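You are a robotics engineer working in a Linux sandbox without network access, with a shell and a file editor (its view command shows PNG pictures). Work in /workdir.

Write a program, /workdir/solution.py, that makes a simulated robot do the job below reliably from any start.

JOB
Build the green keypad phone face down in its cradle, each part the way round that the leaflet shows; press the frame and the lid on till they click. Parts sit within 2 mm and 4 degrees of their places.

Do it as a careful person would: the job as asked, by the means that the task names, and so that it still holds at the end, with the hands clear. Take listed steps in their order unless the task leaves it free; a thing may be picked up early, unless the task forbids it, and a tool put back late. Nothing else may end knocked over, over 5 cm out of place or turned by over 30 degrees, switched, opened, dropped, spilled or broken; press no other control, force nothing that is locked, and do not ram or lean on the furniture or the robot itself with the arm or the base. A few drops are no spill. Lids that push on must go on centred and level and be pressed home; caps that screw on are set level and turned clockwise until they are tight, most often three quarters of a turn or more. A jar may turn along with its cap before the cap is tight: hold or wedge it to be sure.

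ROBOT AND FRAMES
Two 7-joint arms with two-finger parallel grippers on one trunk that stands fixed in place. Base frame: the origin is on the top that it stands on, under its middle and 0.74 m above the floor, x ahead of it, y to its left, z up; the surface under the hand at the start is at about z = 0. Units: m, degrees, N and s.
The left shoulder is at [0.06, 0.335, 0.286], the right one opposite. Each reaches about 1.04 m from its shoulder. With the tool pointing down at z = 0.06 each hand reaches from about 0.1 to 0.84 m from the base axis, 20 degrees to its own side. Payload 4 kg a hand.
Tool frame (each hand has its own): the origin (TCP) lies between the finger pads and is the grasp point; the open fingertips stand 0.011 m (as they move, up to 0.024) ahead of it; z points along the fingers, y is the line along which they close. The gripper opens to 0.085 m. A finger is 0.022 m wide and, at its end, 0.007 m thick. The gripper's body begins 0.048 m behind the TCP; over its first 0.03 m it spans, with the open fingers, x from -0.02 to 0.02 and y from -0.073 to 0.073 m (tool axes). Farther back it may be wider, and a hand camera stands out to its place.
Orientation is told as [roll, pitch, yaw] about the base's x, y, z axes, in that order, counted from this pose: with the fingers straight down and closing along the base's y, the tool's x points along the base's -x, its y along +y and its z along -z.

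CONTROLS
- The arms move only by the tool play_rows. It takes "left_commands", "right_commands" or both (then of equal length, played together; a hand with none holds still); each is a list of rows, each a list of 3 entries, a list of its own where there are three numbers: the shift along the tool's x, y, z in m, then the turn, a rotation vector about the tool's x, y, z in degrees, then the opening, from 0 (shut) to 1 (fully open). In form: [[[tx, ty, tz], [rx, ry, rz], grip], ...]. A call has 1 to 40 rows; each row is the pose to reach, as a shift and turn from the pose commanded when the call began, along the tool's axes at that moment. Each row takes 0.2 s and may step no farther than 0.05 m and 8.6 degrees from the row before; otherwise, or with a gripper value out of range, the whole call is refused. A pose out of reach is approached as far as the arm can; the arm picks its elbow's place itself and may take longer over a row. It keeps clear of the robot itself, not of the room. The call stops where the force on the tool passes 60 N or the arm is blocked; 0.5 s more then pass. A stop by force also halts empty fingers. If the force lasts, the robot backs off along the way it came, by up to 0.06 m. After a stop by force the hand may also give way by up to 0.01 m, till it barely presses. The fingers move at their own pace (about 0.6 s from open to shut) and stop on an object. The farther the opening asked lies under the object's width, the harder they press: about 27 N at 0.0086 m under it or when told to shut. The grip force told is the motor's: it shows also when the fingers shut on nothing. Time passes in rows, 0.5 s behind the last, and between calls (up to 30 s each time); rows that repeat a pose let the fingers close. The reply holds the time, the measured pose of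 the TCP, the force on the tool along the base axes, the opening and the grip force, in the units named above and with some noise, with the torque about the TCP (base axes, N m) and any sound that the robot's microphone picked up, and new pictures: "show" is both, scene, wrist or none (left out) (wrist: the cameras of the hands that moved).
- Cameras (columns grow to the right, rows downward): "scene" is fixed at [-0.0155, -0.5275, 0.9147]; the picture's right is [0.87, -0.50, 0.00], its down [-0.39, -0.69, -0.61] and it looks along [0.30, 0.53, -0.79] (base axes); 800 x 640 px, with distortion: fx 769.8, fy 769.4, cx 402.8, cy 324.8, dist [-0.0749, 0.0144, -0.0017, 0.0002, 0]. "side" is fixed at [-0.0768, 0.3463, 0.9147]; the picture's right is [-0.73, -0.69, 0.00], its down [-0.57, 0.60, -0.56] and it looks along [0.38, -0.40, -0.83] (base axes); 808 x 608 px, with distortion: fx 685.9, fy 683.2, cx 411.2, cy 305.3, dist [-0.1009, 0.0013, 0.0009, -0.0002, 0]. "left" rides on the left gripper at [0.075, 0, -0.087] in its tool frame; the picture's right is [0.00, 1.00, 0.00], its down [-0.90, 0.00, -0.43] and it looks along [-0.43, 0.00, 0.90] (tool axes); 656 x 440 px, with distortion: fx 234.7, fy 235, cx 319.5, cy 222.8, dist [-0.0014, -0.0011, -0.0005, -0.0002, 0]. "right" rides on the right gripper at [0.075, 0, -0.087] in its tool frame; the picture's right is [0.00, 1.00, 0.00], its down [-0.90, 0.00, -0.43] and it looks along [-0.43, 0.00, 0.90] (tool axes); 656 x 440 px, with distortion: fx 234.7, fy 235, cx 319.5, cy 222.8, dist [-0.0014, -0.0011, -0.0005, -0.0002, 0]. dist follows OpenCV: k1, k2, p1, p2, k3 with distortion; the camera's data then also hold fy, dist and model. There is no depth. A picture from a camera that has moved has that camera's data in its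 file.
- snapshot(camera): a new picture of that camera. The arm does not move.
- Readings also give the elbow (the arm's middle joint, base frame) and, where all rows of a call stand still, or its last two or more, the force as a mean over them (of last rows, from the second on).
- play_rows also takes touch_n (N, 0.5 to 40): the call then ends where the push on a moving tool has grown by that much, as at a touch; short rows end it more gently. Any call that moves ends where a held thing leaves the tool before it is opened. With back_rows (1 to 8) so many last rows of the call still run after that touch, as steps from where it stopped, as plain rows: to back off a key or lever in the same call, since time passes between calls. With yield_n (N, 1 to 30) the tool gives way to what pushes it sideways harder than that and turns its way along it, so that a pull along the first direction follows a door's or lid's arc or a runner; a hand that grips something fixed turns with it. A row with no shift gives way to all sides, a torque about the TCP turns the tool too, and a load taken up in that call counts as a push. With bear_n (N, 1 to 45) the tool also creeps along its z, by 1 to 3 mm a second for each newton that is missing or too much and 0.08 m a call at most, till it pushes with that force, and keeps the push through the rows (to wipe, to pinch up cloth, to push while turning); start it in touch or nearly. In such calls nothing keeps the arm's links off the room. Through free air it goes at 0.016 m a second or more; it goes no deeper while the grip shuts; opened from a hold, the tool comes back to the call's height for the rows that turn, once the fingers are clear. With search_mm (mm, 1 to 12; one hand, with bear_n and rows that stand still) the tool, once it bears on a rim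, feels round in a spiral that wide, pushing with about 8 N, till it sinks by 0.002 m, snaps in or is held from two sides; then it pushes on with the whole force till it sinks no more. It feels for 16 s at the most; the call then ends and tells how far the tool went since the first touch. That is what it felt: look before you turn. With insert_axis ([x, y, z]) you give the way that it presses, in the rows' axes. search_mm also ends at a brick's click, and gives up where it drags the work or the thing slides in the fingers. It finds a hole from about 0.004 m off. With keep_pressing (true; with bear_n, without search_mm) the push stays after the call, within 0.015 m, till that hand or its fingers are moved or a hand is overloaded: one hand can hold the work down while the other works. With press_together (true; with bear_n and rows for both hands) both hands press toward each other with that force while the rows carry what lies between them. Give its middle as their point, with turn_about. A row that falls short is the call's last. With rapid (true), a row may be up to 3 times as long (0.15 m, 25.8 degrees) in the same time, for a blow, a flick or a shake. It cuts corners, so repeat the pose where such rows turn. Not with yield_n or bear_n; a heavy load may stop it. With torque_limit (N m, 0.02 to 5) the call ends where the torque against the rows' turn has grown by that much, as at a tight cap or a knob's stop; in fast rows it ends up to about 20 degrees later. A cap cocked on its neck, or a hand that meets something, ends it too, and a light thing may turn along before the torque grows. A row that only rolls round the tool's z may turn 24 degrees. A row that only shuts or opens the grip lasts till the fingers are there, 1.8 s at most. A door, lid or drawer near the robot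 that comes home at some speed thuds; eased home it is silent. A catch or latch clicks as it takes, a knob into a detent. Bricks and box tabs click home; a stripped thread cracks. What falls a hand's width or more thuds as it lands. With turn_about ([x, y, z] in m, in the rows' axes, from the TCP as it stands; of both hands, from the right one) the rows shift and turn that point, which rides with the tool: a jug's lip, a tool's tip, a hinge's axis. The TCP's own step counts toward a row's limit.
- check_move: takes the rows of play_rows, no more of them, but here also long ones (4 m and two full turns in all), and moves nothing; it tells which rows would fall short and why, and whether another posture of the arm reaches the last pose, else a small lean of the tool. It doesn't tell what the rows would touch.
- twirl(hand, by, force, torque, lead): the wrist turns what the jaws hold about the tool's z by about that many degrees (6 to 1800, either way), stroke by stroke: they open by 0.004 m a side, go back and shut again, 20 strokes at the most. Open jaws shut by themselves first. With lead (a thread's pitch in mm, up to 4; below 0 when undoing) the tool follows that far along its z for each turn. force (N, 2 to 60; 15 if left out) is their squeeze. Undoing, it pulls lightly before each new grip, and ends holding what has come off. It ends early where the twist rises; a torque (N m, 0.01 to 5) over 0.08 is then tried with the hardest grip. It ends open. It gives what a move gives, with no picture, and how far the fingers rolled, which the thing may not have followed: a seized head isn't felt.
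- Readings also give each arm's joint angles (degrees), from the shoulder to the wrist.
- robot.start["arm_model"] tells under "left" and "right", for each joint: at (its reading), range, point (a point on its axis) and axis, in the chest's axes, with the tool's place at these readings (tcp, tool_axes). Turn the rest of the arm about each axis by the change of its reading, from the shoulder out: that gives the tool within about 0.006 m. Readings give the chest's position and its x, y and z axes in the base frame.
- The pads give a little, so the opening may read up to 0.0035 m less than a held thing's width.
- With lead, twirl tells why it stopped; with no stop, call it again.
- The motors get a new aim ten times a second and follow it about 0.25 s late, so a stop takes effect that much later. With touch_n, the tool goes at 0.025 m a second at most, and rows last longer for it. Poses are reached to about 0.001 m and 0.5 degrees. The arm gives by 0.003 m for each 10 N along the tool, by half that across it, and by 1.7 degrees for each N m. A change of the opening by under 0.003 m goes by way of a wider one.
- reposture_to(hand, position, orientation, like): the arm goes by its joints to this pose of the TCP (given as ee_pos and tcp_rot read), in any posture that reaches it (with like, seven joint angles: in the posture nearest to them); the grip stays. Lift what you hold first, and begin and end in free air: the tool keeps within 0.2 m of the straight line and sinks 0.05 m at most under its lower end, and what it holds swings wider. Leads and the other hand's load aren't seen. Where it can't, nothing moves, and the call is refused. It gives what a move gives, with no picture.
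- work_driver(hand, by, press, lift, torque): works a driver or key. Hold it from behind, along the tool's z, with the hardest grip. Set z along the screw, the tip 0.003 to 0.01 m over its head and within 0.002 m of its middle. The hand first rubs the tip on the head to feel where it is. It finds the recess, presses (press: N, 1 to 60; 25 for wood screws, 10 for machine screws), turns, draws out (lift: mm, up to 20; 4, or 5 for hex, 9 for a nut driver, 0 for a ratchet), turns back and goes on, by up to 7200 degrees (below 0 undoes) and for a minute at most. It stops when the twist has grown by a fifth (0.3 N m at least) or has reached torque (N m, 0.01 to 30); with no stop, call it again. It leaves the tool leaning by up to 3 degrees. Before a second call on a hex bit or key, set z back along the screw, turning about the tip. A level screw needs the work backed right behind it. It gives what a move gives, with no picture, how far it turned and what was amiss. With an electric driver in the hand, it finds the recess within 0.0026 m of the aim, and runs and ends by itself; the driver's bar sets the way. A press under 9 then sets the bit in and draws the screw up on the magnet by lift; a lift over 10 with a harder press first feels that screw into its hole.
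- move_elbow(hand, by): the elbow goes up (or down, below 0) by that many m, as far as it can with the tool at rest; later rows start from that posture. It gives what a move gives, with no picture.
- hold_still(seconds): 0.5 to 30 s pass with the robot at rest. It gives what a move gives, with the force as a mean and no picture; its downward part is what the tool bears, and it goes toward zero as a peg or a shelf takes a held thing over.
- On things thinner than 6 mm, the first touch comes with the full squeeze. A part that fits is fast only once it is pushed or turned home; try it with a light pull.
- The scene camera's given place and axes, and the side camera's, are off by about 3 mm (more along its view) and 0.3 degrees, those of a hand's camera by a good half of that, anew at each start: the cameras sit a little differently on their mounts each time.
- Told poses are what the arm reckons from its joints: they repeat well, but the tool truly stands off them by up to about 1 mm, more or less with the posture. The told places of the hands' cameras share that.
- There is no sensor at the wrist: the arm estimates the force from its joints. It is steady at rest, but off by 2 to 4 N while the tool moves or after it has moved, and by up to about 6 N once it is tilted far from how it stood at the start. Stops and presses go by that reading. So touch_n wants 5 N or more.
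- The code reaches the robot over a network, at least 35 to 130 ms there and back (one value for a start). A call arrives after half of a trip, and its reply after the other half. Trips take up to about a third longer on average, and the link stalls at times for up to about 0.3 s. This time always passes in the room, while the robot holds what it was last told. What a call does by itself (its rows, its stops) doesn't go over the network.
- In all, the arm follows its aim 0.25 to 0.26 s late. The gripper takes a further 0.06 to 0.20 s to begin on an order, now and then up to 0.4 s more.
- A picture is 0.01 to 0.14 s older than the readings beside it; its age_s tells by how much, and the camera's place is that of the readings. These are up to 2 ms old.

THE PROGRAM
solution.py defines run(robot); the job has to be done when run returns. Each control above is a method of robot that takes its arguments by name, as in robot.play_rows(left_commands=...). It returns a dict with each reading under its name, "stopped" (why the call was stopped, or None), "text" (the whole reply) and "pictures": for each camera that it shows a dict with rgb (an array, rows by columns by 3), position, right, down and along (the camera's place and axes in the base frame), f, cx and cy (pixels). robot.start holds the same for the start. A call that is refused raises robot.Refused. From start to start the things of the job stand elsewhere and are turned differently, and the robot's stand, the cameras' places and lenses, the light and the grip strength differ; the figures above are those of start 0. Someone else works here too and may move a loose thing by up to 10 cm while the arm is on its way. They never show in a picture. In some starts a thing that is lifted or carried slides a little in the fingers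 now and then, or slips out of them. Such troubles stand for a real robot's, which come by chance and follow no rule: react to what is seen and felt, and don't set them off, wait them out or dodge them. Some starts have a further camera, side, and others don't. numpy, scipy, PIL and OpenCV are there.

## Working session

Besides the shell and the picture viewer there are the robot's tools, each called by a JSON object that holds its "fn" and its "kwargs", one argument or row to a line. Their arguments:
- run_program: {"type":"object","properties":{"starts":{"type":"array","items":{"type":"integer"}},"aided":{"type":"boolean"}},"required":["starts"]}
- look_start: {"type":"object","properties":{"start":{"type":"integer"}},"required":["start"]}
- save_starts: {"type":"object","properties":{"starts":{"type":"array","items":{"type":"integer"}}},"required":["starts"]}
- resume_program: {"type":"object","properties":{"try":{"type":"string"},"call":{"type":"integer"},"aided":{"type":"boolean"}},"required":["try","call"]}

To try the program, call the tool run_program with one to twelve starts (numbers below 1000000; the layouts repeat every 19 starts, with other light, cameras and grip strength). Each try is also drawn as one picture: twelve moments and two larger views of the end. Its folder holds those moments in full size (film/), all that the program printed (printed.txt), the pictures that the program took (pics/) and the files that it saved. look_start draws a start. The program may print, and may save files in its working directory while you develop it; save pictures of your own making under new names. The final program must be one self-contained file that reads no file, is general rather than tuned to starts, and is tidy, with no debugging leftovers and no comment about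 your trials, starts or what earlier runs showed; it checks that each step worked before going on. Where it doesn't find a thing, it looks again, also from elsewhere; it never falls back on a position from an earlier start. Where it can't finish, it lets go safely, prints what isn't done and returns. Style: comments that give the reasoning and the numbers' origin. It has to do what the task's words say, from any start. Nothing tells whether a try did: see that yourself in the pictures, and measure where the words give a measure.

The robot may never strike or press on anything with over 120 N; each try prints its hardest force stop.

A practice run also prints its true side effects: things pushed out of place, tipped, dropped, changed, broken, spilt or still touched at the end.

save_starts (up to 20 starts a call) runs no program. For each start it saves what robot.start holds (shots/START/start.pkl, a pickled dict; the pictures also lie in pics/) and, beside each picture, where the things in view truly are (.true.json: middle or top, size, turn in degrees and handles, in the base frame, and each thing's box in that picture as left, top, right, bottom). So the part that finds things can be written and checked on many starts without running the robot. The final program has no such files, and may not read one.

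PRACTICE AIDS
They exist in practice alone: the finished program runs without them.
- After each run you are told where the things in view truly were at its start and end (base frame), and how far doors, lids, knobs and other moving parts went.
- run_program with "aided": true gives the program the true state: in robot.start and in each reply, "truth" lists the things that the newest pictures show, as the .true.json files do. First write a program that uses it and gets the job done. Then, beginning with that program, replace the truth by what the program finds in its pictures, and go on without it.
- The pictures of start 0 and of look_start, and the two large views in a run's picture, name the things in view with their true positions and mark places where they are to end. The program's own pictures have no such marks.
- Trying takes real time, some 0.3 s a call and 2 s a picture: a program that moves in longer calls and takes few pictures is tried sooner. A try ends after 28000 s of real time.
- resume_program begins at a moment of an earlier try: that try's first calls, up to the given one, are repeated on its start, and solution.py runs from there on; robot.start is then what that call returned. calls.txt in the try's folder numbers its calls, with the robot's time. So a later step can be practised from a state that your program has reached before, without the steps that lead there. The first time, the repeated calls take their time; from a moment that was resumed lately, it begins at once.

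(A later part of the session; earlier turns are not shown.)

{"fn": "run_program", "kwargs": {
  "starts": [800,801,802,803,804,805]
}}

```text
start 800: the program ran to its end; ended at 676 s after 599 calls; force stops 0; side effects: none; picture: runs/051_start800/film.png
truly, at the start (base frame, m): front shell middle [0.328, 0.336, 0.019], turned -69.0 degrees; rubber keypad middle [0.212, 0.291, 0.017], turned -69.0 degrees; small display middle [0.246, 0.203, 0.017], turned -69.0 degrees; earpiece middle [0.235, -0.17, 0.017], turned -71.0 degrees; logic board middle [0.362, 0.249, 0.017], turned -69.0 degrees; round loudspeaker middle [0.277, -0.156, 0.018], turned -71.0 degrees; square camera middle [0.295, -0.209, 0.018], turned -71.0 degrees; vibration motor middle [0.253, -0.223, 0.018], turned -71.0 degrees; slim battery middle [0.234, -0.105, 0.018], turned -71.0 degrees; middle frame middle [0.173, 0.051, 0.006], turned -94.0 degrees; battery lid middle [0.294, -0.302, 0.009], turned 164.0 degrees; keypad phone leaflet middle [0.618, 0.204, 0.133], turned -91.0 degrees; rear parts board middle [0.328, -0.135, 0.008], turned -71.0 degrees; front parts board middle [0.303, 0.276, 0.008], turned -69.0 degrees; red scrap tray middle [0.31, 0.545, 0.011], turned -90.0 degrees; camera leaflet middle [0.609, 0.7, 0.133], turned -90.0 degrees
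truly, at the end (base frame, m): front shell middle [0.35, 0.08, 0.016], turned -90.0 degrees; rubber keypad middle [0.321, 0.079, 0.015], turned -90.0 degrees; small display middle [0.372, 0.079, 0.015], turned -90.0 degrees; earpiece middle [0.405, 0.08, 0.015], turned -89.0 degrees; logic board middle [0.351, 0.08, 0.019], turned -90.0 degrees; round loudspeaker middle [0.377, 0.087, 0.026], turned -71.0 degrees; square camera middle [0.4, 0.079, 0.027], turned -90.0 degrees; vibration motor middle [0.377, 0.064, 0.026], turned -90.0 degrees; slim battery middle [0.328, 0.079, 0.027], turned -90.0 degrees; middle frame middle [0.35, 0.08, 0.022], turned -90.0 degrees; battery lid middle [0.35, 0.08, 0.028], turned -90.0 degrees; black rubber pad middle [0.14, -0.615, 0.018], turned -90.0 degrees; pink phone body middle [0.24, -0.615, 0.019], turned -90.0 degrees; phone parts board middle [0.24, -0.615, 0.008], turned -90.0 degrees; front parts board middle [0.303, 0.276, 0.008], turned -69.0 degrees; rear parts board middle [0.328, -0.135, 0.008], turned -71.0 degrees
The phone is built; the frame and the lid have clicked.

start 801: the program ran to its end; ended at 805 s after 710 calls; force stops 0; side effects: none; picture: runs/051_start801/film.png
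truly, at the start (base frame, m): front shell middle [0.331, 0.298, 0.019], turned -80.0 degrees; rubber keypad middle [0.208, 0.276, 0.017], turned -80.0 degrees; small display middle [0.224, 0.184, 0.017], turned -80.0 degrees; earpiece middle [0.225, -0.113, 0.017], turned -94.0 degrees; logic board middle [0.347, 0.205, 0.017], turned -80.0 degrees; round loudspeaker middle [0.27, -0.116, 0.018], turned -94.0 degrees; square camera middle [0.266, -0.172, 0.018], turned -94.0 degrees; vibration motor middle [0.222, -0.169, 0.018], turned -94.0 degrees; slim battery middle [0.249, -0.053, 0.018], turned -94.0 degrees; middle frame middle [0.407, -0.06, 0.014], turned -64.0 degrees; battery lid middle [0.355, -0.217, 0.012], turned 56.0 degrees; keypad phone leaflet middle [0.617, 0.096, 0.133], turned -87.0 degrees; rear parts board middle [0.325, -0.116, 0.008], turned -94.0 degrees; front parts board middle [0.295, 0.244, 0.008], turned -80.0 degrees; red scrap tray middle [0.31, 0.545, 0.011], turned -90.0 degrees
truly, at the end (base frame, m): front shell middle [0.35, 0.08, 0.016], turned -90.0 degrees; rubber keypad middle [0.321, 0.08, 0.015], turned -91.0 degrees; small display middle [0.372, 0.081, 0.015], turned -90.0 degrees; earpiece middle [0.405, 0.08, 0.015], turned -90.0 degrees; logic board middle [0.351, 0.08, 0.019], turned -90.0 degrees; round loudspeaker middle [0.376, 0.088, 0.026], turned -94.0 degrees; square camera middle [0.401, 0.08, 0.027], turned -90.0 degrees; vibration motor middle [0.376, 0.065, 0.026], turned -90.0 degrees; slim battery middle [0.328, 0.08, 0.027], turned -90.0 degrees; middle frame middle [0.35, 0.08, 0.022], turned -90.0 degrees; battery lid middle [0.35, 0.08, 0.028], turned -90.0 degrees; front parts board middle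 [0.295, 0.244, 0.008], turned -80.0 degrees; rear parts board middle [0.325, -0.116, 0.008], turned -94.0 degrees; orange phone cover middle [0.35, 0.7, 0.031], turned -90.0 degrees; camera rest middle [0.3, 0.84, 0.008], turned -90.0 degrees; red scrap tray middle [0.31, 0.545, 0.011], turned -90.0 degrees
Trying again: the part has slipped out of the fingers.
Trying again: the part has slipped out of the fingers.
The phone is built; the frame and the lid have clicked.

start 802: the program ran to its end; ended at 662 s after 617 calls; force stops 0; side effects: none; picture: runs/051_start802/film.png
truly, at the start (base frame, m): front shell middle [0.253, 0.177, 0.019], turned -66.0 degrees; rubber keypad middle [0.139, 0.125, 0.017], turned -66.0 degrees; small display middle [0.178, 0.04, 0.017], turned -66.0 degrees; earpiece middle [0.2, -0.259, 0.017], turned -90.0 degrees; logic board middle [0.292, 0.091, 0.017], turned -66.0 degrees; round loudspeaker middle [0.245, -0.259, 0.018], turned -90.0 degrees; square camera middle [0.245, -0.315, 0.018], turned -90.0 degrees; vibration motor middle [0.2, -0.315, 0.018], turned -90.0 degrees; slim battery middle [0.22, -0.197, 0.018], turned -90.0 degrees; middle frame middle [0.378, -0.213, 0.014], turned -81.0 degrees; battery lid middle [0.054, -0.152, 0.004], turned 167.0 degrees; keypad phone leaflet middle [0.572, -0.108, 0.133], turned -90.0 degrees; front parts board middle [0.232, 0.115, 0.008], turned -66.0 degrees; rear parts board middle [0.3, -0.255, 0.008], turned -90.0 degrees; red scrap tray middle [0.26, 0.395, 0.011], turned -90.0 degrees
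truly, at the end (base frame, m): front shell middle [0.3, -0.07, 0.016], turned -90.0 degrees; rubber keypad middle [0.27, -0.07, 0.015], turned -90.0 degrees; small display middle [0.322, -0.07, 0.015], turned -90.0 degrees; earpiece middle [0.355, -0.07, 0.015], turned -90.0 degrees; logic board middle [0.301, -0.07, 0.019], turned -90.0 degrees; round loudspeaker middle [0.327, -0.062, 0.026], turned -90.0 degrees; square camera middle [0.35, -0.07, 0.027], turned -90.0 degrees; vibration motor middle [0.326, -0.086, 0.026], turned -90.0 degrees; slim battery middle [0.278, -0.071, 0.027], turned -90.0 degrees; middle frame middle [0.3, -0.07, 0.022], turned -90.0 degrees; battery lid middle [0.3, -0.07, 0.028], turned -90.0 degrees; pink phone body middle [0.19, -0.765, 0.019], turned -90.0 degrees; black rubber pad middle [0.09, -0.765, 0.018], turned -90.0 degrees; phone parts board middle [0.19, -0.765, 0.008], turned -90.0 degrees; front parts board middle [0.232, 0.115, 0.008], turned -66.0 degrees; white phone screen middle [0.29, -0.765, 0.016], turned -90.0 degrees
The phone is built; the frame and the lid have clicked.

start 803: the program ran to its end; ended at 590 s after 571 calls; force stops 0; side effects: none; picture: runs/051_start803/film.png
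truly, at the start (base frame, m): front shell middle [0.302, 0.251, 0.019], turned -75.0 degrees; rubber keypad middle [0.182, 0.218, 0.017], turned -75.0 degrees; small display middle [0.206, 0.128, 0.017], turned -75.0 degrees; earpiece middle [0.223, -0.184, 0.017], turned -93.0 degrees; logic board middle [0.327, 0.16, 0.017], turned -75.0 degrees; round loudspeaker middle [0.268, -0.186, 0.018], turned -93.0 degrees; square camera middle [0.265, -0.242, 0.018], turned -93.0 degrees; vibration motor middle [0.22, -0.24, 0.018], turned -93.0 degrees; slim battery middle [0.247, -0.123, 0.018], turned -93.0 degrees; middle frame middle [0.339, -0.149, 0.014], turned -175.0 degrees; battery lid middle [0.192, -0.332, 0.004], turned -91.0 degrees; keypad phone leaflet middle [0.613, -0.115, 0.133], turned -88.0 degrees; rear parts board middle [0.323, -0.186, 0.008], turned -93.0 degrees; front parts board middle [0.271, 0.194, 0.008], turned -75.0 degrees; red scrap tray middle [0.31, 0.445, 0.011], turned -90.0 degrees
truly, at the end (base frame, m): front shell middle [0.35, -0.02, 0.016], turned -90.0 degrees; rubber keypad middle [0.32, -0.021, 0.015], turned -90.0 degrees; small display middle [0.372, -0.02, 0.015], turned -90.0 degrees; earpiece middle [0.405, -0.02, 0.015], turned -90.0 degrees; logic board middle [0.351, -0.021, 0.019], turned -90.0 degrees; round loudspeaker middle [0.376, -0.012, 0.026], turned -94.0 degrees; square camera middle [0.4, -0.02, 0.027], turned -90.0 degrees; vibration motor middle [0.376, -0.036, 0.026], turned -90.0 degrees; slim battery middle [0.328, -0.021, 0.027], turned -90.0 degrees; middle frame middle [0.35, -0.02, 0.022], turned -90.0 degrees; battery lid middle [0.35, -0.02, 0.028], turned -90.0 degrees; black rubber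 pad middle [0.14, -0.715, 0.018], turned -90.0 degrees; pink phone body middle [0.24, -0.715, 0.019], turned -90.0 degrees; phone parts board middle [0.24, -0.715, 0.008], turned -90.0 degrees; rear parts board middle [0.323, -0.186, 0.008], turned -93.0 degrees; front parts board middle [0.271, 0.194, 0.008], turned -75.0 degrees
The phone is built; the frame and the lid have clicked.

start 804: the program ran to its end; ended at 713 s after 654 calls; force stops 0; side effects: none; picture: runs/051_start804/film.png
truly, at the start (base frame, m): front shell middle [0.319, 0.282, 0.019], turned -103.0 degrees; rubber keypad middle [0.197, 0.309, 0.017], turned -103.0 degrees; small display middle [0.176, 0.217, 0.017], turned -103.0 degrees; earpiece middle [0.225, -0.059, 0.017], turned -97.0 degrees; logic board middle [0.298, 0.19, 0.017], turned -103.0 degrees; round loudspeaker middle [0.269, -0.064, 0.018], turned -97.0 degrees; square camera middle [0.263, -0.12, 0.018], turned -97.0 degrees; vibration motor middle [0.218, -0.114, 0.018], turned -97.0 degrees; slim battery middle [0.252, 0.0, 0.018], turned -97.0 degrees; middle frame middle [0.207, -0.293, 0.006], turned -83.0 degrees; battery lid middle [0.387, -0.177, 0.012], turned 17.0 degrees; rear parts board middle [0.325, -0.067, 0.008], turned -97.0 degrees; keypad phone leaflet middle [0.597, 0.148, 0.133], turned -82.0 degrees; front parts board middle [0.264, 0.246, 0.008], turned -103.0 degrees; red scrap tray middle [0.31, 0.545, 0.011], turned -90.0 degrees
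truly, at the end (base frame, m): front shell middle [0.35, 0.08, 0.016], turned -90.0 degrees; rubber keypad middle [0.321, 0.079, 0.015], turned -90.0 degrees; small display middle [0.372, 0.079, 0.015], turned -90.0 degrees; logic board middle [0.351, 0.079, 0.019], turned -90.0 degrees; round loudspeaker middle [0.377, 0.088, 0.026], turned -97.0 degrees; square camera middle [0.4, 0.08, 0.027], turned -90.0 degrees; slim battery middle [0.328, 0.08, 0.027], turned -90.0 degrees; middle frame middle [0.35, 0.08, 0.022], turned -90.0 degrees; battery lid middle [0.35, 0.08, 0.028], turned -90.0 degrees; keypad phone leaflet middle [0.597, 0.148, 0.133], turned -82.0 degrees; black rubber pad middle [0.14, -0.615, 0.018], turned -90.0 degrees; rear parts board middle [0.325, -0.067, 0.008], turned -97.0 degrees; pink phone body middle [0.24, -0.615, 0.019], turned -90.0 degrees; phone parts board middle [0.24, -0.615, 0.008], turned -90.0 degrees; front parts board middle [0.264, 0.246, 0.008], turned -103.0 degrees; press base middle [0.315, -0.82, 0.035], turned -90.0 degrees
Trying again: the part has slipped out of the fingers.
The phone is built; the frame and the lid have clicked.

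start 805: the program ran to its end; ended at 787 s after 700 calls; force stops 0; side effects: none; picture: runs/051_start805/film.png
truly, at the start (base frame, m): front shell middle [0.391, 0.248, 0.019], turned -114.0 degrees; rubber keypad middle [0.276, 0.298, 0.017], turned -114.0 degrees; small display middle [0.238, 0.212, 0.017], turned -114.0 degrees; earpiece middle [0.192, -0.23, 0.017], turned -76.0 degrees; logic board middle [0.353, 0.162, 0.017], turned -114.0 degrees; round loudspeaker middle [0.235, -0.219, 0.018], turned -76.0 degrees; square camera middle [0.249, -0.274, 0.018], turned -76.0 degrees; vibration motor middle [0.206, -0.285, 0.018], turned -76.0 degrees; slim battery middle [0.196, -0.165, 0.018], turned -76.0 degrees; middle frame middle [0.168, 0.01, 0.006], turned -68.0 degrees; battery lid middle [0.328, -0.344, 0.009], turned 49.0 degrees; front parts board middle [0.33, 0.223, 0.008], turned -114.0 degrees; keypad phone leaflet middle [0.596, -0.039, 0.133], turned -88.0 degrees; rear parts board middle [0.288, -0.202, 0.008], turned -76.0 degrees; red scrap tray middle [0.31, 0.495, 0.011], turned -90.0 degrees
truly, at the end (base frame, m): front shell middle [0.35, 0.03, 0.016], turned -90.0 degrees; rubber keypad middle [0.321, 0.03, 0.015], turned -90.0 degrees; earpiece middle [0.405, 0.031, 0.015], turned -91.0 degrees; round loudspeaker middle [0.376, 0.038, 0.026], turned -74.0 degrees; square camera middle [0.401, 0.031, 0.027], turned -90.0 degrees; vibration motor middle [0.377, 0.015, 0.026], turned -90.0 degrees; slim battery middle [0.328, 0.03, 0.027], turned -90.0 degrees; middle frame middle [0.35, 0.03, 0.022], turned -90.0 degrees; battery lid middle [0.35, 0.03, 0.028], turned -90.0 degrees; front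 parts board middle [0.33, 0.223, 0.008], turned -114.0 degrees; camera rest middle [0.3, 0.79, 0.008], turned -90.0 degrees; rear parts board middle [0.288, -0.202, 0.008], turned -76.0 degrees; orange phone cover middle [0.35, 0.65, 0.031], turned -90.0 degrees; keypad phone leaflet middle [0.596, -0.039, 0.133], turned -88.0 degrees; new twin camera middle [0.397, 0.65, 0.022], turned -90.0 degrees; red scrap tray middle [0.31, 0.495, 0.011], turned -90.0 degrees
Trying again: the vibration motor did not go home.
The phone is built; the frame and the lid have clicked.
```

```bash
cd /workdir; for s in 804 805; do ls runs/051_start$s; ls runs/051_start$s/pics | wc -l; ls runs/051_start$s/pics | tr '\n' ' '; echo; done; head -5 runs/051_start804/calls.txt | cut -c1-250
```

```text
calls.txt
film
film.png
pics
printed.txt
solution.py
276
000_left.json 000_left.png 000_right.json 000_right.png 000_scene.json 000_scene.png 000_side.json 000_side.png 008_right.json 008_right.png 012_right.json 012_right.png 015_right.json 015_right.png 018_right.json 018_right.png 028_left.json 028_left.png 031_left.json 031_left.png 035_left.json 035_left.png 039_left.json 039_left.png 042_left.json 042_left.png 047_left.json 047_left.png 057_left.json 057_left.png 060_left.json 060_left.png 063_left.json 063_left.png 076_left.json 076_left.png 078_left.json 078_left.png 088_left.json 088_left.png 090_left.json 090_left.png 093_left.json 093_left.png 097_left.json 097_left.png 103_left.json 103_left.png 114_left.json 114_left.png 119_left.json 119_left.png 123_left.json 123_left.png 135_left.json 135_left.png 137_left.json 137_left.png 146_left.json 146_left.png 148_left.json 148_left.png 162_right.json 162_right.png 165_right.json 165_right.png 169_right.json 169_right.png 181_right.json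 181_right.png 184_right.json 184_right.png 186_right.json 186_right.png 195_right.json 195_right.png 197_right.json 197_right.png 206_right.json 206_right.png 208_right.json 208_right.png 211_right.json 211_right.png 214_right.json 214_right.png 218_right.json 218_right.png 228_right.json 228_right.png 231_right.json 231_right.png 234_right.json 234_right.png 244_right.json 244_right.png 247_right.json 247_right.png 255_right.json 255_right.png 257_right.json 257_right.png 260_right.json 260_right.png 263_right.json 263_right.png 268_right.json 268_right.png 277_right.json 277_right.png 286_right.json 286_right.png 289_right.json 289_right.png 292_right.json 292_right.png 296_right.json 296_right.png 304_left.json 304_left.png 307_left.json 307_left.png 313_left.json 313_left.png 316_left.json 316_left.png 319_left.json 319_left.png 323_left.json 323_left.png 326_left.json 326_left.png 330_left.json 330_left.png 343_left.json 343_left.png 346_left.json 346_left.png 348_left.json 348_left.png 355_left.json 355_left.png 357_left.json 357_left.png 366_left.json 366_left.png 368_left.json 368_left.png 371_left.json 371_left.png 375_left.json 375_left.png 380_left.json 380_left.png 390_left.json 390_left.png 393_left.json 393_left.png 396_left.json 396_left.png 406_left.json 406_left.png 408_left.json 408_left.png 419_left.json 419_left.png 421_left.json 421_left.png 425_left.json 425_left.png 428_left.json 428_left.png 432_left.json 432_left.png 443_left.json 443_left.png 446_left.json 446_left.png 448_left.json 448_left.png 457_left.json 457_left.png 459_left.json 459_left.png 468_left.json 468_left.png 470_left.json 470_left.png 474_left.json 474_left.png 477_left.json 477_left.png 481_left.json 481_left.png 494_left.json 494_left.png 497_left.json 497_left.png 499_left.json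 499_left.png 511_left.json 511_left.png 513_left.json 513_left.png 522_left.json 522_left.png 524_left.json 524_left.png 527_left.json 527_left.png 532_left.json 532_left.png 536_left.json 536_left.png 547_left.json 547_left.png 550_left.json 550_left.png 553_left.json 553_left.png 562_left.json 562_left.png 564_left.json 564_left.png 576_left.json 576_left.png 578_left.json 578_left.png 587_left.json 587_left.png 589_left.json 589_left.png 597_left.json 597_left.png 599_left.json 599_left.png 603_left.json 603_left.png 606_left.json 606_left.png 611_left.json 611_left.png 620_left.json 620_left.png 623_left.json 623_left.png 625_left.json 625_left.png 636_left.json 636_left.png 639_left.json 639_left.png 647_left.json 647_left.png 649_left.json 649_left.png 652_left.json 652_left.png 655_left.json 655_left.png 659_left.json 659_left.png 668_left.json 668_left.png 674_left.json 674_left.png 676_left.json 676_left.png 687_left.json 687_left.png 690_left.json 690_left.png 701_left.json 701_left.png 703_left.json 703_left.png 
calls.txt
film
film.png
pics
printed.txt
solution.py
286
000_left.json 000_left.png 000_right.json 000_right.png 000_scene.json 000_scene.png 000_side.json 000_side.png 008_right.json 008_right.png 012_right.json 012_right.png 015_right.json 015_right.png 019_right.json 019_right.png 029_left.json 029_left.png 032_left.json 032_left.png 036_left.json 036_left.png 040_left.json 040_left.png 043_left.json 043_left.png 048_left.json 048_left.png 063_left.json 063_left.png 066_left.json 066_left.png 069_left.json 069_left.png 082_left.json 082_left.png 084_left.json 084_left.png 094_left.json 094_left.png 096_left.json 096_left.png 103_left.json 103_left.png 107_left.json 107_left.png 110_left.json 110_left.png 113_left.json 113_left.png 118_left.json 118_left.png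 127_left.json 127_left.png 133_left.json 133_left.png 136_left.json 136_left.png 144_left.json 144_left.png 146_left.json 146_left.png 155_left.json 155_left.png 157_left.json 157_left.png 171_right.json 171_right.png 174_right.json 174_right.png 179_right.json 179_right.png 192_right.json 192_right.png 196_right.json 196_right.png 198_right.json 198_right.png 204_right.json 204_right.png 206_right.json 206_right.png 215_right.json 215_right.png 217_right.json 217_right.png 220_right.json 220_right.png 223_right.json 223_right.png 230_right.json 230_right.png 239_right.json 239_right.png 242_right.json 242_right.png 245_right.json 245_right.png 256_right.json 256_right.png 258_right.json 258_right.png 267_right.json 267_right.png 269_right.json 269_right.png 272_right.json 272_right.png 275_right.json 275_right.png 279_right.json 279_right.png 290_right.json 290_right.png 293_right.json 293_right.png 295_right.json 295_right.png 308_right.json 308_right.png 310_right.json 310_right.png 322_right.json 322_right.png 325_right.json 325_right.png 328_right.json 328_right.png 333_right.json 333_right.png 337_right.json 337_right.png 347_right.json 347_right.png 350_right.json 350_right.png 352_right.json 352_right.png 361_right.json 361_right.png 363_right.json 363_right.png 374_right.json 374_right.png 377_right.json 377_right.png 390_left.json 390_left.png 393_left.json 393_left.png 397_left.json 397_left.png 404_left.json 404_left.png 407_left.json 407_left.png 410_left.json 410_left.png 418_left.json 418_left.png 420_left.json 420_left.png 432_left.json 432_left.png 434_left.json 434_left.png 445_left.json 445_left.png 447_left.json 447_left.png 457_left.json 457_left.png 459_left.json 459_left.png 464_left.json 464_left.png 467_left.json 467_left.png 471_left.json 471_left.png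 478_left.json 478_left.png 481_left.json 481_left.png 483_left.json 483_left.png 495_left.json 495_left.png 497_left.json 497_left.png 505_left.json 505_left.png 507_left.json 507_left.png 511_left.json 511_left.png 514_left.json 514_left.png 518_left.json 518_left.png 526_left.json 526_left.png 529_left.json 529_left.png 531_left.json 531_left.png 543_left.json 543_left.png 545_left.json 545_left.png 554_left.json 554_left.png 556_left.json 556_left.png 559_left.json 559_left.png 564_left.json 564_left.png 568_left.json 568_left.png 577_left.json 577_left.png 580_left.json 580_left.png 584_left.json 584_left.png 591_left.json 591_left.png 593_left.json 593_left.png 603_left.json 603_left.png 605_left.json 605_left.png 613_left.json 613_left.png 615_left.json 615_left.png 619_left.json 619_left.png 622_left.json 622_left.png 626_left.json 626_left.png 635_left.json 635_left.png 638_left.json 638_left.png 640_left.json 640_left.png 651_left.json 651_left.png 653_left.json 653_left.png 662_left.json 662_left.png 666_left.json 666_left.png 678_left.json 678_left.png 680_left.json 680_left.png 689_left.json 689_left.png 693_left.json 693_left.png 704_right.json 704_right.png 707_right.json 707_right.png 711_right.json 711_right.png 720_right.json 720_right.png 724_right.json 724_right.png 726_right.json 726_right.png 736_right.json 736_right.png 738_right.json 738_right.png 749_right.json 749_right.png 751_right.json 751_right.png 
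1 0.1 s check_move
2 4.3 s play_rows
3 7.9 s play_rows
4 8.8 s move_elbow
5 8.9 s check_move
```

{"fn": "run_program", "kwargs": {
  "starts": [806,807,808,809,810,811]
}}

```text
start 806: the program ran to its end; ended at 654 s after 577 calls; force stops 0; side effects: none; picture: runs/052_start806/film.png
truly, at the start (base frame, m): front shell middle [0.395, 0.286, 0.019], turned -82.0 degrees; rubber keypad middle [0.271, 0.269, 0.017], turned -82.0 degrees; small display middle [0.284, 0.176, 0.017], turned -82.0 degrees; earpiece middle [0.249, -0.16, 0.017], turned -69.0 degrees; logic board middle [0.408, 0.193, 0.017], turned -82.0 degrees; round loudspeaker middle [0.292, -0.144, 0.018], turned -69.0 degrees; square camera middle [0.311, -0.197, 0.018], turned -69.0 degrees; vibration motor middle [0.269, -0.213, 0.018], turned -69.0 degrees; slim battery middle [0.246, -0.095, 0.018], turned -69.0 degrees; middle frame middle [0.125, 0.076, 0.006], turned -12.0 degrees; battery lid middle [0.439, -0.154, 0.012], turned -149.0 degrees; rear parts board middle [0.342, -0.121, 0.008], turned -69.0 degrees; keypad phone leaflet middle [0.624, 0.081, 0.133], turned -90.0 degrees; front parts board middle [0.357, 0.233, 0.008], turned -82.0 degrees; red scrap tray middle [0.31, 0.545, 0.011], turned -90.0 degrees; camera leaflet middle [0.609, 0.7, 0.133], turned -90.0 degrees
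truly, at the end (base frame, m): front shell middle [0.35, 0.08, 0.016], turned -90.0 degrees; rubber keypad middle [0.32, 0.079, 0.015], turned -90.0 degrees; small display middle [0.372, 0.08, 0.015], turned -90.0 degrees; earpiece middle [0.406, 0.08, 0.015], turned -90.0 degrees; logic board middle [0.351, 0.079, 0.019], turned -90.0 degrees; round loudspeaker middle [0.376, 0.087, 0.026], turned -70.0 degrees; square camera middle [0.4, 0.079, 0.027], turned -90.0 degrees; vibration motor middle [0.377, 0.064, 0.026], turned -91.0 degrees; slim battery middle [0.328, 0.08, 0.027], turned -90.0 degrees; middle frame middle [0.35, 0.08, 0.022], turned -90.0 degrees; battery lid middle [0.35, 0.08, 0.028], turned -90.0 degrees; black rubber pad middle [0.14, -0.615, 0.018], turned -90.0 degrees; front parts board middle [0.357, 0.233, 0.008], turned -82.0 degrees; pink phone body middle [0.24, -0.615, 0.019], turned -90.0 degrees; phone parts board middle [0.24, -0.615, 0.008], turned -90.0 degrees; rear parts board middle [0.342, -0.121, 0.008], turned -69.0 degrees
The phone is built; the frame and the lid have clicked.

start 807: the program ran to its end; ended at 891 s after 813 calls; force stops 0; side effects: none; picture: runs/052_start807/film.png
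truly, at the start (base frame, m): front shell middle [0.398, 0.185, 0.019], turned -94.0 degrees; rubber keypad middle [0.273, 0.195, 0.017], turned -94.0 degrees; small display middle [0.266, 0.101, 0.017], turned -94.0 degrees; earpiece middle [0.212, -0.303, 0.017], turned -89.0 degrees; logic board middle [0.391, 0.092, 0.017], turned -94.0 degrees; round loudspeaker middle [0.257, -0.302, 0.018], turned -89.0 degrees; square camera middle [0.258, -0.358, 0.018], turned -89.0 degrees; vibration motor middle [0.213, -0.359, 0.018], turned -89.0 degrees; slim battery middle [0.231, -0.24, 0.018], turned -89.0 degrees; middle frame middle [0.356, -0.249, 0.014], turned -89.0 degrees; battery lid middle [0.349, -0.386, 0.012], turned -178.0 degrees; keypad phone leaflet middle [0.598, -0.068, 0.133], turned -89.0 degrees; rear parts board middle [0.312, -0.297, 0.008], turned -89.0 degrees; front parts board middle [0.35, 0.142, 0.008], turned -94.0 degrees
truly, at the end (base frame, m): front shell middle [0.35, -0.07, 0.016], turned -90.0 degrees; rubber keypad middle [0.32, -0.07, 0.015], turned -90.0 degrees; small display middle [0.371, -0.071, 0.015], turned -90.0 degrees; earpiece middle [0.405, -0.07, 0.015], turned -90.0 degrees; logic board middle [0.35, -0.07, 0.019], turned -90.0 degrees; round loudspeaker middle [0.376, -0.062, 0.026], turned -146.0 degrees; square camera middle [0.4, -0.071, 0.027], turned -90.0 degrees; vibration motor middle [0.376, -0.085, 0.026], turned -90.0 degrees; slim battery middle [0.328, -0.071, 0.027], turned -90.0 degrees; middle frame middle [0.35, -0.07, 0.022], turned -90.0 degrees; battery lid middle [0.35, -0.07, 0.028], turned -90.0 degrees; front parts board middle [0.35, 0.142, 0.008], turned -94.0 degrees; rear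 parts board middle [0.312, -0.297, 0.008], turned -89.0 degrees; keypad phone leaflet middle [0.598, -0.068, 0.133], turned -89.0 degrees; orange phone cover middle [0.35, 0.55, 0.031], turned -90.0 degrees; red scrap tray middle [0.31, 0.395, 0.011], turned -90.0 degrees
Trying again: the part has slipped out of the fingers.
The loudspeaker does not lie face up.
The loudspeaker does not lie face up.
The loudspeaker does not lie face up.
The phone is built; the frame and the lid have clicked.

start 808: the program ran to its end; ended at 2180 s after 2062 calls; force stops 0; side effects: none; picture: runs/052_start808/film.png
truly, at the start (base frame, m): front shell middle [0.331, 0.34, 0.019], turned -98.0 degrees; rubber keypad middle [0.207, 0.358, 0.017], turned -98.0 degrees; small display middle [0.193, 0.265, 0.017], turned -98.0 degrees; earpiece middle [0.19, -0.109, 0.017], turned -99.0 degrees; logic board middle [0.317, 0.247, 0.017], turned -98.0 degrees; round loudspeaker middle [0.234, -0.116, 0.018], turned -99.0 degrees; square camera middle [0.225, -0.171, 0.018], turned -99.0 degrees; vibration motor middle [0.181, -0.164, 0.018], turned -99.0 degrees; slim battery middle [0.22, -0.051, 0.018], turned -99.0 degrees; middle frame middle [0.192, 0.088, 0.006], turned 1.0 degrees; battery lid middle [0.321, -0.27, 0.009], turned 131.0 degrees; keypad phone leaflet middle [0.561, 0.029, 0.133], turned -87.0 degrees; front parts board middle [0.279, 0.3, 0.008], turned -98.0 degrees; rear parts board middle [0.289, -0.121, 0.008], turned -99.0 degrees; red scrap tray middle [0.31, 0.545, 0.011], turned -90.0 degrees
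truly, at the end (base frame, m): front shell middle [0.35, 0.08, 0.016], turned -90.0 degrees; rubber keypad middle [0.32, 0.08, 0.015], turned -90.0 degrees; small display middle [0.371, 0.08, 0.015], turned -90.0 degrees; earpiece middle [0.405, 0.08, 0.015], turned -90.0 degrees; logic board middle [0.35, 0.08, 0.019], turned -90.0 degrees; round loudspeaker middle [0.267, -0.106, 0.011], turned 112.0 degrees; square camera middle [0.4, 0.081, 0.027], turned -89.0 degrees; vibration motor middle [0.377, 0.066, 0.026], turned -90.0 degrees; slim battery middle [0.22, -0.051, 0.018], turned -99.0 degrees; middle frame middle [0.35, 0.08, 0.022], turned -90.0 degrees; battery lid middle [0.321, -0.27, 0.009], turned 131.0 degrees; rear parts board middle [0.289, -0.121, 0.008], turned -99.0 degrees; front parts board middle [0.279, 0.3, 0.008], turned -98.0 degrees; orange phone cover middle [0.35, 0.7, 0.031], turned -90.0 degrees; camera rest middle [0.3, 0.84, 0.008], turned -90.0 degrees; red scrap tray middle [0.31, 0.545, 0.011], turned -90.0 degrees
Trying again: the part has slipped out of the fingers.
Trying again: the loudspeaker is not to be found.
Trying again: the loudspeaker is not to be found.
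Trying again: the loudspeaker is not to be found.
Trying again: the loudspeaker is not to be found.
Trying again: the loudspeaker is not to be found.
Trying again: the loudspeaker is not to be found.
Trying again: the loudspeaker is not to be found.
Trying again: the loudspeaker is not to be found.
Trying again: the loudspeaker is not to be found.
Not done: the loudspeaker could not be put in. Not in place: loudspeaker, battery, lid

start 809: the program ran to its end; ended at 624 s after 595 calls; force stops 0; side effects: none; picture: runs/052_start809/film.png
truly, at the start (base frame, m): front shell middle [0.292, 0.315, 0.019], turned -70.0 degrees; rubber keypad middle [0.175, 0.273, 0.017], turned -70.0 degrees; small display middle [0.207, 0.184, 0.017], turned -70.0 degrees; earpiece middle [0.25, -0.109, 0.017], turned -90.0 degrees; logic board middle [0.324, 0.227, 0.017], turned -70.0 degrees; round loudspeaker middle [0.295, -0.109, 0.018], turned -90.0 degrees; square camera middle [0.295, -0.165, 0.018], turned -90.0 degrees; vibration motor middle [0.25, -0.165, 0.018], turned -90.0 degrees; slim battery middle [0.27, -0.047, 0.018], turned -90.0 degrees; middle frame middle [0.426, -0.073, 0.014], turned -81.0 degrees; battery lid middle [0.089, -0.181, 0.004], turned -2.0 degrees; rear parts board middle [0.35, -0.105, 0.008], turned -90.0 degrees; keypad phone leaflet middle [0.616, 0.091, 0.133], turned -91.0 degrees; front parts board middle [0.266, 0.256, 0.008], turned -70.0 degrees; red scrap tray middle [0.31, 0.545, 0.011], turned -90.0 degrees
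truly, at the end (base frame, m): front shell middle [0.35, 0.08, 0.016], turned -90.0 degrees; rubber keypad middle [0.32, 0.08, 0.015], turned -90.0 degrees; small display middle [0.371, 0.08, 0.015], turned -90.0 degrees; earpiece middle [0.405, 0.08, 0.015], turned -88.0 degrees; logic board middle [0.35, 0.08, 0.019], turned -90.0 degrees; round loudspeaker middle [0.376, 0.088, 0.026], turned -91.0 degrees; square camera middle [0.4, 0.079, 0.027], turned -90.0 degrees; vibration motor middle [0.376, 0.065, 0.026], turned -91.0 degrees; slim battery middle [0.328, 0.08, 0.027], turned -90.0 degrees; middle frame middle [0.35, 0.08, 0.022], turned -90.0 degrees; battery lid middle [0.35, 0.08, 0.028], turned -90.0 degrees; black rubber pad middle [0.14, -0.615, 0.018], turned -90.0 degrees; front parts board middle [0.266, 0.256, 0.008], turned -70.0 degrees; pink phone body middle [0.24, -0.615, 0.019], turned -90.0 degrees; phone parts board middle [0.24, -0.615, 0.008], turned -90.0 degrees; rear parts board middle [0.35, -0.105, 0.008], turned -90.0 degrees
The phone is built; the frame and the lid have clicked.

start 810: the program ran to its end; ended at 687 s after 604 calls; force stops 0; side effects: none; picture: runs/052_start810/film.png
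truly, at the start (base frame, m): front shell middle [0.267, 0.133, 0.019], turned -77.0 degrees; rubber keypad middle [0.145, 0.105, 0.017], turned -77.0 degrees; small display middle [0.165, 0.014, 0.017], turned -77.0 degrees; earpiece middle [0.166, -0.309, 0.017], turned -97.0 degrees; logic board middle [0.287, 0.041, 0.017], turned -77.0 degrees; round loudspeaker middle [0.211, -0.314, 0.018], turned -97.0 degrees; square camera middle [0.205, -0.37, 0.018], turned -97.0 degrees; vibration motor middle [0.16, -0.365, 0.018], turned -97.0 degrees; slim battery middle [0.193, -0.25, 0.018], turned -97.0 degrees; middle frame middle [0.123, -0.454, 0.01], turned -40.0 degrees; battery lid middle [0.284, -0.457, 0.009], turned -154.0 degrees; keypad phone leaflet middle [0.55, -0.222, 0.133], turned -99.0 degrees; rear parts board middle [0.266, -0.316, 0.008], turned -97.0 degrees; front parts board middle [0.233, 0.077, 0.008], turned -77.0 degrees
truly, at the end (base frame, m): front shell middle [0.35, -0.12, 0.016], turned -90.0 degrees; rubber keypad middle [0.32, -0.12, 0.015], turned -90.0 degrees; small display middle [0.372, -0.12, 0.015], turned -90.0 degrees; earpiece middle [0.405, -0.119, 0.015], turned 90.0 degrees; logic board middle [0.35, -0.12, 0.019], turned -90.0 degrees; round loudspeaker middle [0.376, -0.112, 0.026], turned -95.0 degrees; square camera middle [0.4, -0.12, 0.027], turned -90.0 degrees; vibration motor middle [0.376, -0.135, 0.026], turned -89.0 degrees; slim battery middle [0.328, -0.12, 0.027], turned -90.0 degrees; middle frame middle [0.35, -0.12, 0.022], turned -90.0 degrees; battery lid middle [0.35, -0.12, 0.028], turned -90.0 degrees; rear parts board middle [0.266, -0.316, 0.008], turned -97.0 degrees; front parts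 board middle [0.233, 0.077, 0.008], turned -77.0 degrees; camera rest middle [0.3, 0.64, 0.008], turned -90.0 degrees; keypad phone leaflet middle [0.55, -0.222, 0.133], turned -99.0 degrees; orange phone cover middle [0.35, 0.5, 0.031], turned -90.0 degrees
The phone is built; the frame and the lid have clicked.

start 811: the program ran to its end; ended at 670 s after 600 calls; force stops 0; side effects: none; picture: runs/052_start811/film.png
truly, at the start (base frame, m): front shell middle [0.375, 0.274, 0.019], turned -88.0 degrees; rubber keypad middle [0.25, 0.27, 0.017], turned -88.0 degrees; small display middle [0.254, 0.176, 0.017], turned -88.0 degrees; earpiece middle [0.244, -0.11, 0.017], turned -101.0 degrees; logic board middle [0.379, 0.18, 0.017], turned -88.0 degrees; round loudspeaker middle [0.288, -0.119, 0.018], turned -101.0 degrees; square camera middle [0.277, -0.174, 0.018], turned -101.0 degrees; vibration motor middle [0.233, -0.165, 0.018], turned -101.0 degrees; slim battery middle [0.276, -0.053, 0.018], turned -101.0 degrees; middle frame middle [0.292, -0.365, 0.006], turned 99.0 degrees; battery lid middle [0.464, -0.109, 0.01], turned -6.0 degrees; front parts board middle [0.332, 0.226, 0.008], turned -88.0 degrees; keypad phone leaflet middle [0.621, 0.007, 0.133], turned -90.0 degrees; rear parts board middle [0.343, -0.125, 0.008], turned -101.0 degrees; red scrap tray middle [0.31, 0.495, 0.011], turned -90.0 degrees; camera leaflet middle [0.609, 0.65, 0.133], turned -90.0 degrees
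truly, at the end (base frame, m): front shell middle [0.35, 0.03, 0.016], turned -90.0 degrees; rubber keypad middle [0.321, 0.029, 0.015], turned -90.0 degrees; small display middle [0.372, 0.029, 0.015], turned -90.0 degrees; earpiece middle [0.405, 0.029, 0.015], turned -88.0 degrees; logic board middle [0.35, 0.029, 0.019], turned -90.0 degrees; round loudspeaker middle [0.376, 0.038, 0.026], turned -101.0 degrees; square camera middle [0.401, 0.03, 0.027], turned -90.0 degrees; vibration motor middle [0.377, -0.027, 0.004], turned 169.0 degrees; slim battery middle [0.328, 0.03, 0.027], turned -90.0 degrees; middle frame middle [0.35, 0.03, 0.022], turned -90.0 degrees; battery lid middle [0.35, 0.03, 0.028], turned -90.0 degrees; black rubber pad middle [0.14, -0.665, 0.018], turned -90.0 degrees; pink phone body middle [0.24, -0.665, 0.019], turned -90.0 degrees; rear parts board middle [0.343, -0.125, 0.008], turned -101.0 degrees; phone parts board middle [0.24, -0.665, 0.008], turned -90.0 degrees; front parts board middle [0.332, 0.226, 0.008], turned -88.0 degrees
Trying again: the fingers closed to 14.1 mm on the loudspeaker.
The phone is built; the frame and the lid have clicked.
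```

```bash
cd /workdir; ls runs/052_start811/pics | grep png | tr '\n' ' '; echo; ls runs/052_start808/pics | grep png | head -170 | tr '\n' ' '; cat runs/052_start811/printed.txt; cat dev/p1.py; cat dev/hook.py
```

```text
000_left.png 000_right.png 000_scene.png 000_side.png 008_right.png 012_right.png 015_right.png 019_right.png 029_left.png 032_left.png 036_left.png 040_left.png 043_left.png 048_left.png 058_left.png 064_left.png 066_left.png 080_left.png 082_left.png 091_left.png 093_left.png 097_left.png 100_left.png 106_left.png 114_left.png 120_left.png 122_left.png 129_left.png 131_left.png 141_left.png 143_left.png 157_right.png 160_right.png 165_right.png 176_right.png 180_right.png 182_right.png 192_right.png 194_right.png 203_right.png 205_right.png 208_right.png 211_right.png 215_right.png 225_right.png 228_right.png 232_right.png 241_right.png 244_right.png 252_right.png 254_right.png 257_right.png 261_right.png 265_right.png 278_right.png 281_right.png 283_right.png 295_right.png 297_right.png 306_right.png 308_right.png 312_right.png 315_right.png 319_right.png 330_right.png 335_right.png 337_right.png 348_right.png 350_right.png 362_right.png 364_right.png 376_left.png 379_left.png 383_left.png 394_left.png 397_left.png 399_left.png 409_left.png 411_left.png 419_left.png 421_left.png 427_left.png 430_left.png 434_left.png 443_left.png 447_left.png 449_left.png 459_left.png 461_left.png 469_left.png 471_left.png 474_left.png 480_left.png 484_left.png 499_left.png 502_left.png 507_left.png 516_left.png 519_left.png 521_left.png 533_left.png 535_left.png 543_left.png 545_left.png 548_left.png 551_left.png 555_left.png 565_left.png 569_left.png 571_left.png 582_left.png 584_left.png 592_left.png 594_left.png 599_left.png 602_left.png 606_left.png 616_left.png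 619_left.png 621_left.png 631_left.png 633_left.png 647_left.png 649_left.png 
000_left.png 000_right.png 000_scene.png 000_side.png 010_right.png 014_right.png 017_right.png 020_right.png 031_left.png 037_left.png 040_left.png 044_left.png 047_left.png 054_left.png 064_left.png 067_left.png 072_left.png 081_left.png 083_left.png 093_left.png 095_left.png 098_left.png 1004_right.png 1007_right.png 1010_right.png 1013_right.png 1017_right.png 1020_right.png 1023_right.png 1026_right.png 102_left.png 1031_right.png 1034_right.png 1037_right.png 1040_right.png 1043_right.png 1048_right.png 1051_right.png 1054_right.png 1058_right.png 1071_left.png 1074_left.png 1077_left.png 1080_left.png 1083_left.png 1086_left.png 1089_left.png 1092_left.png 1095_left.png 1098_left.png 109_left.png 1101_left.png 1104_left.png 1107_left.png 1110_left.png 1113_left.png 1123_right.png 1128_right.png 1131_right.png 1135_right.png 1138_right.png 113_left.png 1141_right.png 1144_right.png 1147_right.png 1150_right.png 1153_right.png 1156_right.png 1160_right.png 1163_right.png 1168_right.png 1173_right.png 1176_right.png 1179_right.png 1189_left.png 118_left.png 1192_left.png 1195_left.png 1198_left.png 1202_left.png 1207_left.png 1210_left.png 1213_left.png 1216_left.png 1221_left.png 1224_left.png 1227_left.png 1234_left.png 1237_left.png 1243_left.png 1253_right.png 1256_right.png 1259_right.png 1262_right.png 1265_right.png 1268_right.png 1271_right.png 1274_right.png 1277_right.png 127_left.png 1280_right.png 1283_right.png 1286_right.png 1290_right.png 1293_right.png 1296_right.png 1299_right.png 1303_right.png 1314_left.png 1317_left.png 1320_left.png 1323_left.png 1326_left.png 1329_left.png 132_left.png 1332_left.png 1335_left.png 1338_left.png 1341_left.png 1344_left.png 1347_left.png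 134_left.png 1350_left.png 1353_left.png 1356_left.png 1366_right.png 1369_right.png 1372_right.png 1375_right.png 1378_right.png 1381_right.png 1384_right.png 1388_right.png 1392_right.png 1396_right.png 1399_right.png 1403_right.png 1406_right.png 1413_right.png 1416_right.png 1419_right.png 1424_right.png 1433_left.png 1436_left.png 1439_left.png 1442_left.png 1445_left.png 1448_left.png 1451_left.png 1454_left.png 1457_left.png 145_left.png 1460_left.png 1463_left.png 1466_left.png 1469_left.png 1472_left.png 1475_left.png 147_left.png 1485_right.png 1488_right.png 1491_right.png 1495_right.png 1498_right.png 1501_right.png 1504_right.png 1507_right.png 1510_right.png 1513_right.png 1516_right.png Trying again: the fingers closed to 14.1 mm on the loudspeaker.
The phone is built; the frame and the lid have clicked.
from rep import *
L,V=load(sys.argv[1]); a,b=int(sys.argv[2]),int(sys.argv[3]); name=sys.argv[4]
for e in L:
    if not a<=e.get('n',0)<=b: continue
    if e['kind']=='note':
        print(e['n'],e['tag'],'%.2f %.2f'%(e['a'],e['b']),e['pose'][:3,3],rotvec(e['pose']),e['views'])
    elif e['kind']=='call' and e['f']=='play_rows':
        s='left' if 'left_commands' in e['kw'] else 'right'; r=e['reply']; roll,pitch,yaw=r[s+'_tcp_rot']
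        P=shift(*np.multiply(r[s+'_ee_pos'],1000))@turn(z=yaw)@turn(y=pitch)@turn(x=roll)@DOWN; w=r[s+'_gripper_width']*1000
        if tips_height(P,w)<35: print('    ',e['n'],s[0],'touch' if 'touch_n' in e['kw'] else '     ',apply(P,(0,-w/2,tip_reach(w))),apply(P,(0,w/2,tip_reach(w))),r[s+'_tcp_rot'],'w %.1f sq %.1f'%(w,r[s+'_finger_force']),r[s+'_force'],e['truth'].get(name))


# ---- development logging
import pickle, time, traceback
np.set_printoptions(precision=2, suppress=True, linewidth=200)
_N={'front shell':SHELL,'earpiece':EARPIECE,'small display':DISPLAY,'rubber keypad':KEYPAD,'logic board':LOGIC_BOARD,'middle frame':FRAME,'vibration motor':MOTOR,'square camera':CAMERA,'round loudspeaker':LOUDSPEAKER,'slim battery':BATTERY,'battery lid':LID}
_L=[]; _T={}; _V=[]
class _R:
    def __init__(s,r): s._r=r; s.start=r.start; s.Refused=r.Refused; s.n=0; s.t=0
    def __getattr__(s,k):
        f=getattr(s._r,k)
        def g(**kw):
            r=f(**kw); s.n+=1
            for t in r.get('truth',[]) or []: _T[t['name']]=dict(t,call=s.n)
            s.t=r.get('t',s.t)
            if k=='check_move':
                if 'short' in r['text']: _L.append(dict(kind='veto',n=s.n,text=r['text'],kw=kw))
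            elif k!='snapshot': _L.append(dict(kind='call',n=s.n,f=k,kw=kw,reply={a:b for a,b in r.items() if a not in('pictures','truth')},truth={t['name']:(t['centre'],t['yaw'],t.get('tilt'),t['foot_top_z']) for t in r.get('truth',[]) or [] if t['name'] in _N}))
            return r
        return g
_vi=View.__init__
def _init(self,*a):
    _vi(self,*a); self.id=len(_V); _V.append((dict({k:x for k,x in a[0].items() if k!='rgb'},png=cv2.imencode('.png',a[0]['rgb'])[1].tobytes()),)+a[1:]+(dict(_T),))
View.__init__=_init
def _note(job,tag,part,views,pose,a,b):
    arm=job.arm
    _L.append(dict(kind='note',tag=tag,part=part.name,views=[v.id for v in views],pose=np.copy(pose),a=a,b=b,n=_rob.n,t=_rob.t,truth=dict(_T),side=arm.side,tool=arm.pose.copy(),aim=arm.aim.copy(),cradle=None if job.cradle is None else job.cradle.copy(),built={k.name:v.copy() for k,v in job.built.items()},lying={k.name:v.copy() for k,v in job.lying.items()},force=arm.force,width=arm.width))
Job.note=_note
_run=run
def run(robot):
    global _rob
    _rob=_R(robot)
    for t in robot.start.get('truth',[]) or []: _T[t['name']]=t
    try: _run(_rob)
    except Exception: print(traceback.format_exc()[-900:])
    import resource; print('calls',_rob.n,'t',_rob.t,'MB',resource.getrusage(0).ru_maxrss>>10)
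    pickle.dump((_L,_V),open('log.pkl','wb'))
```

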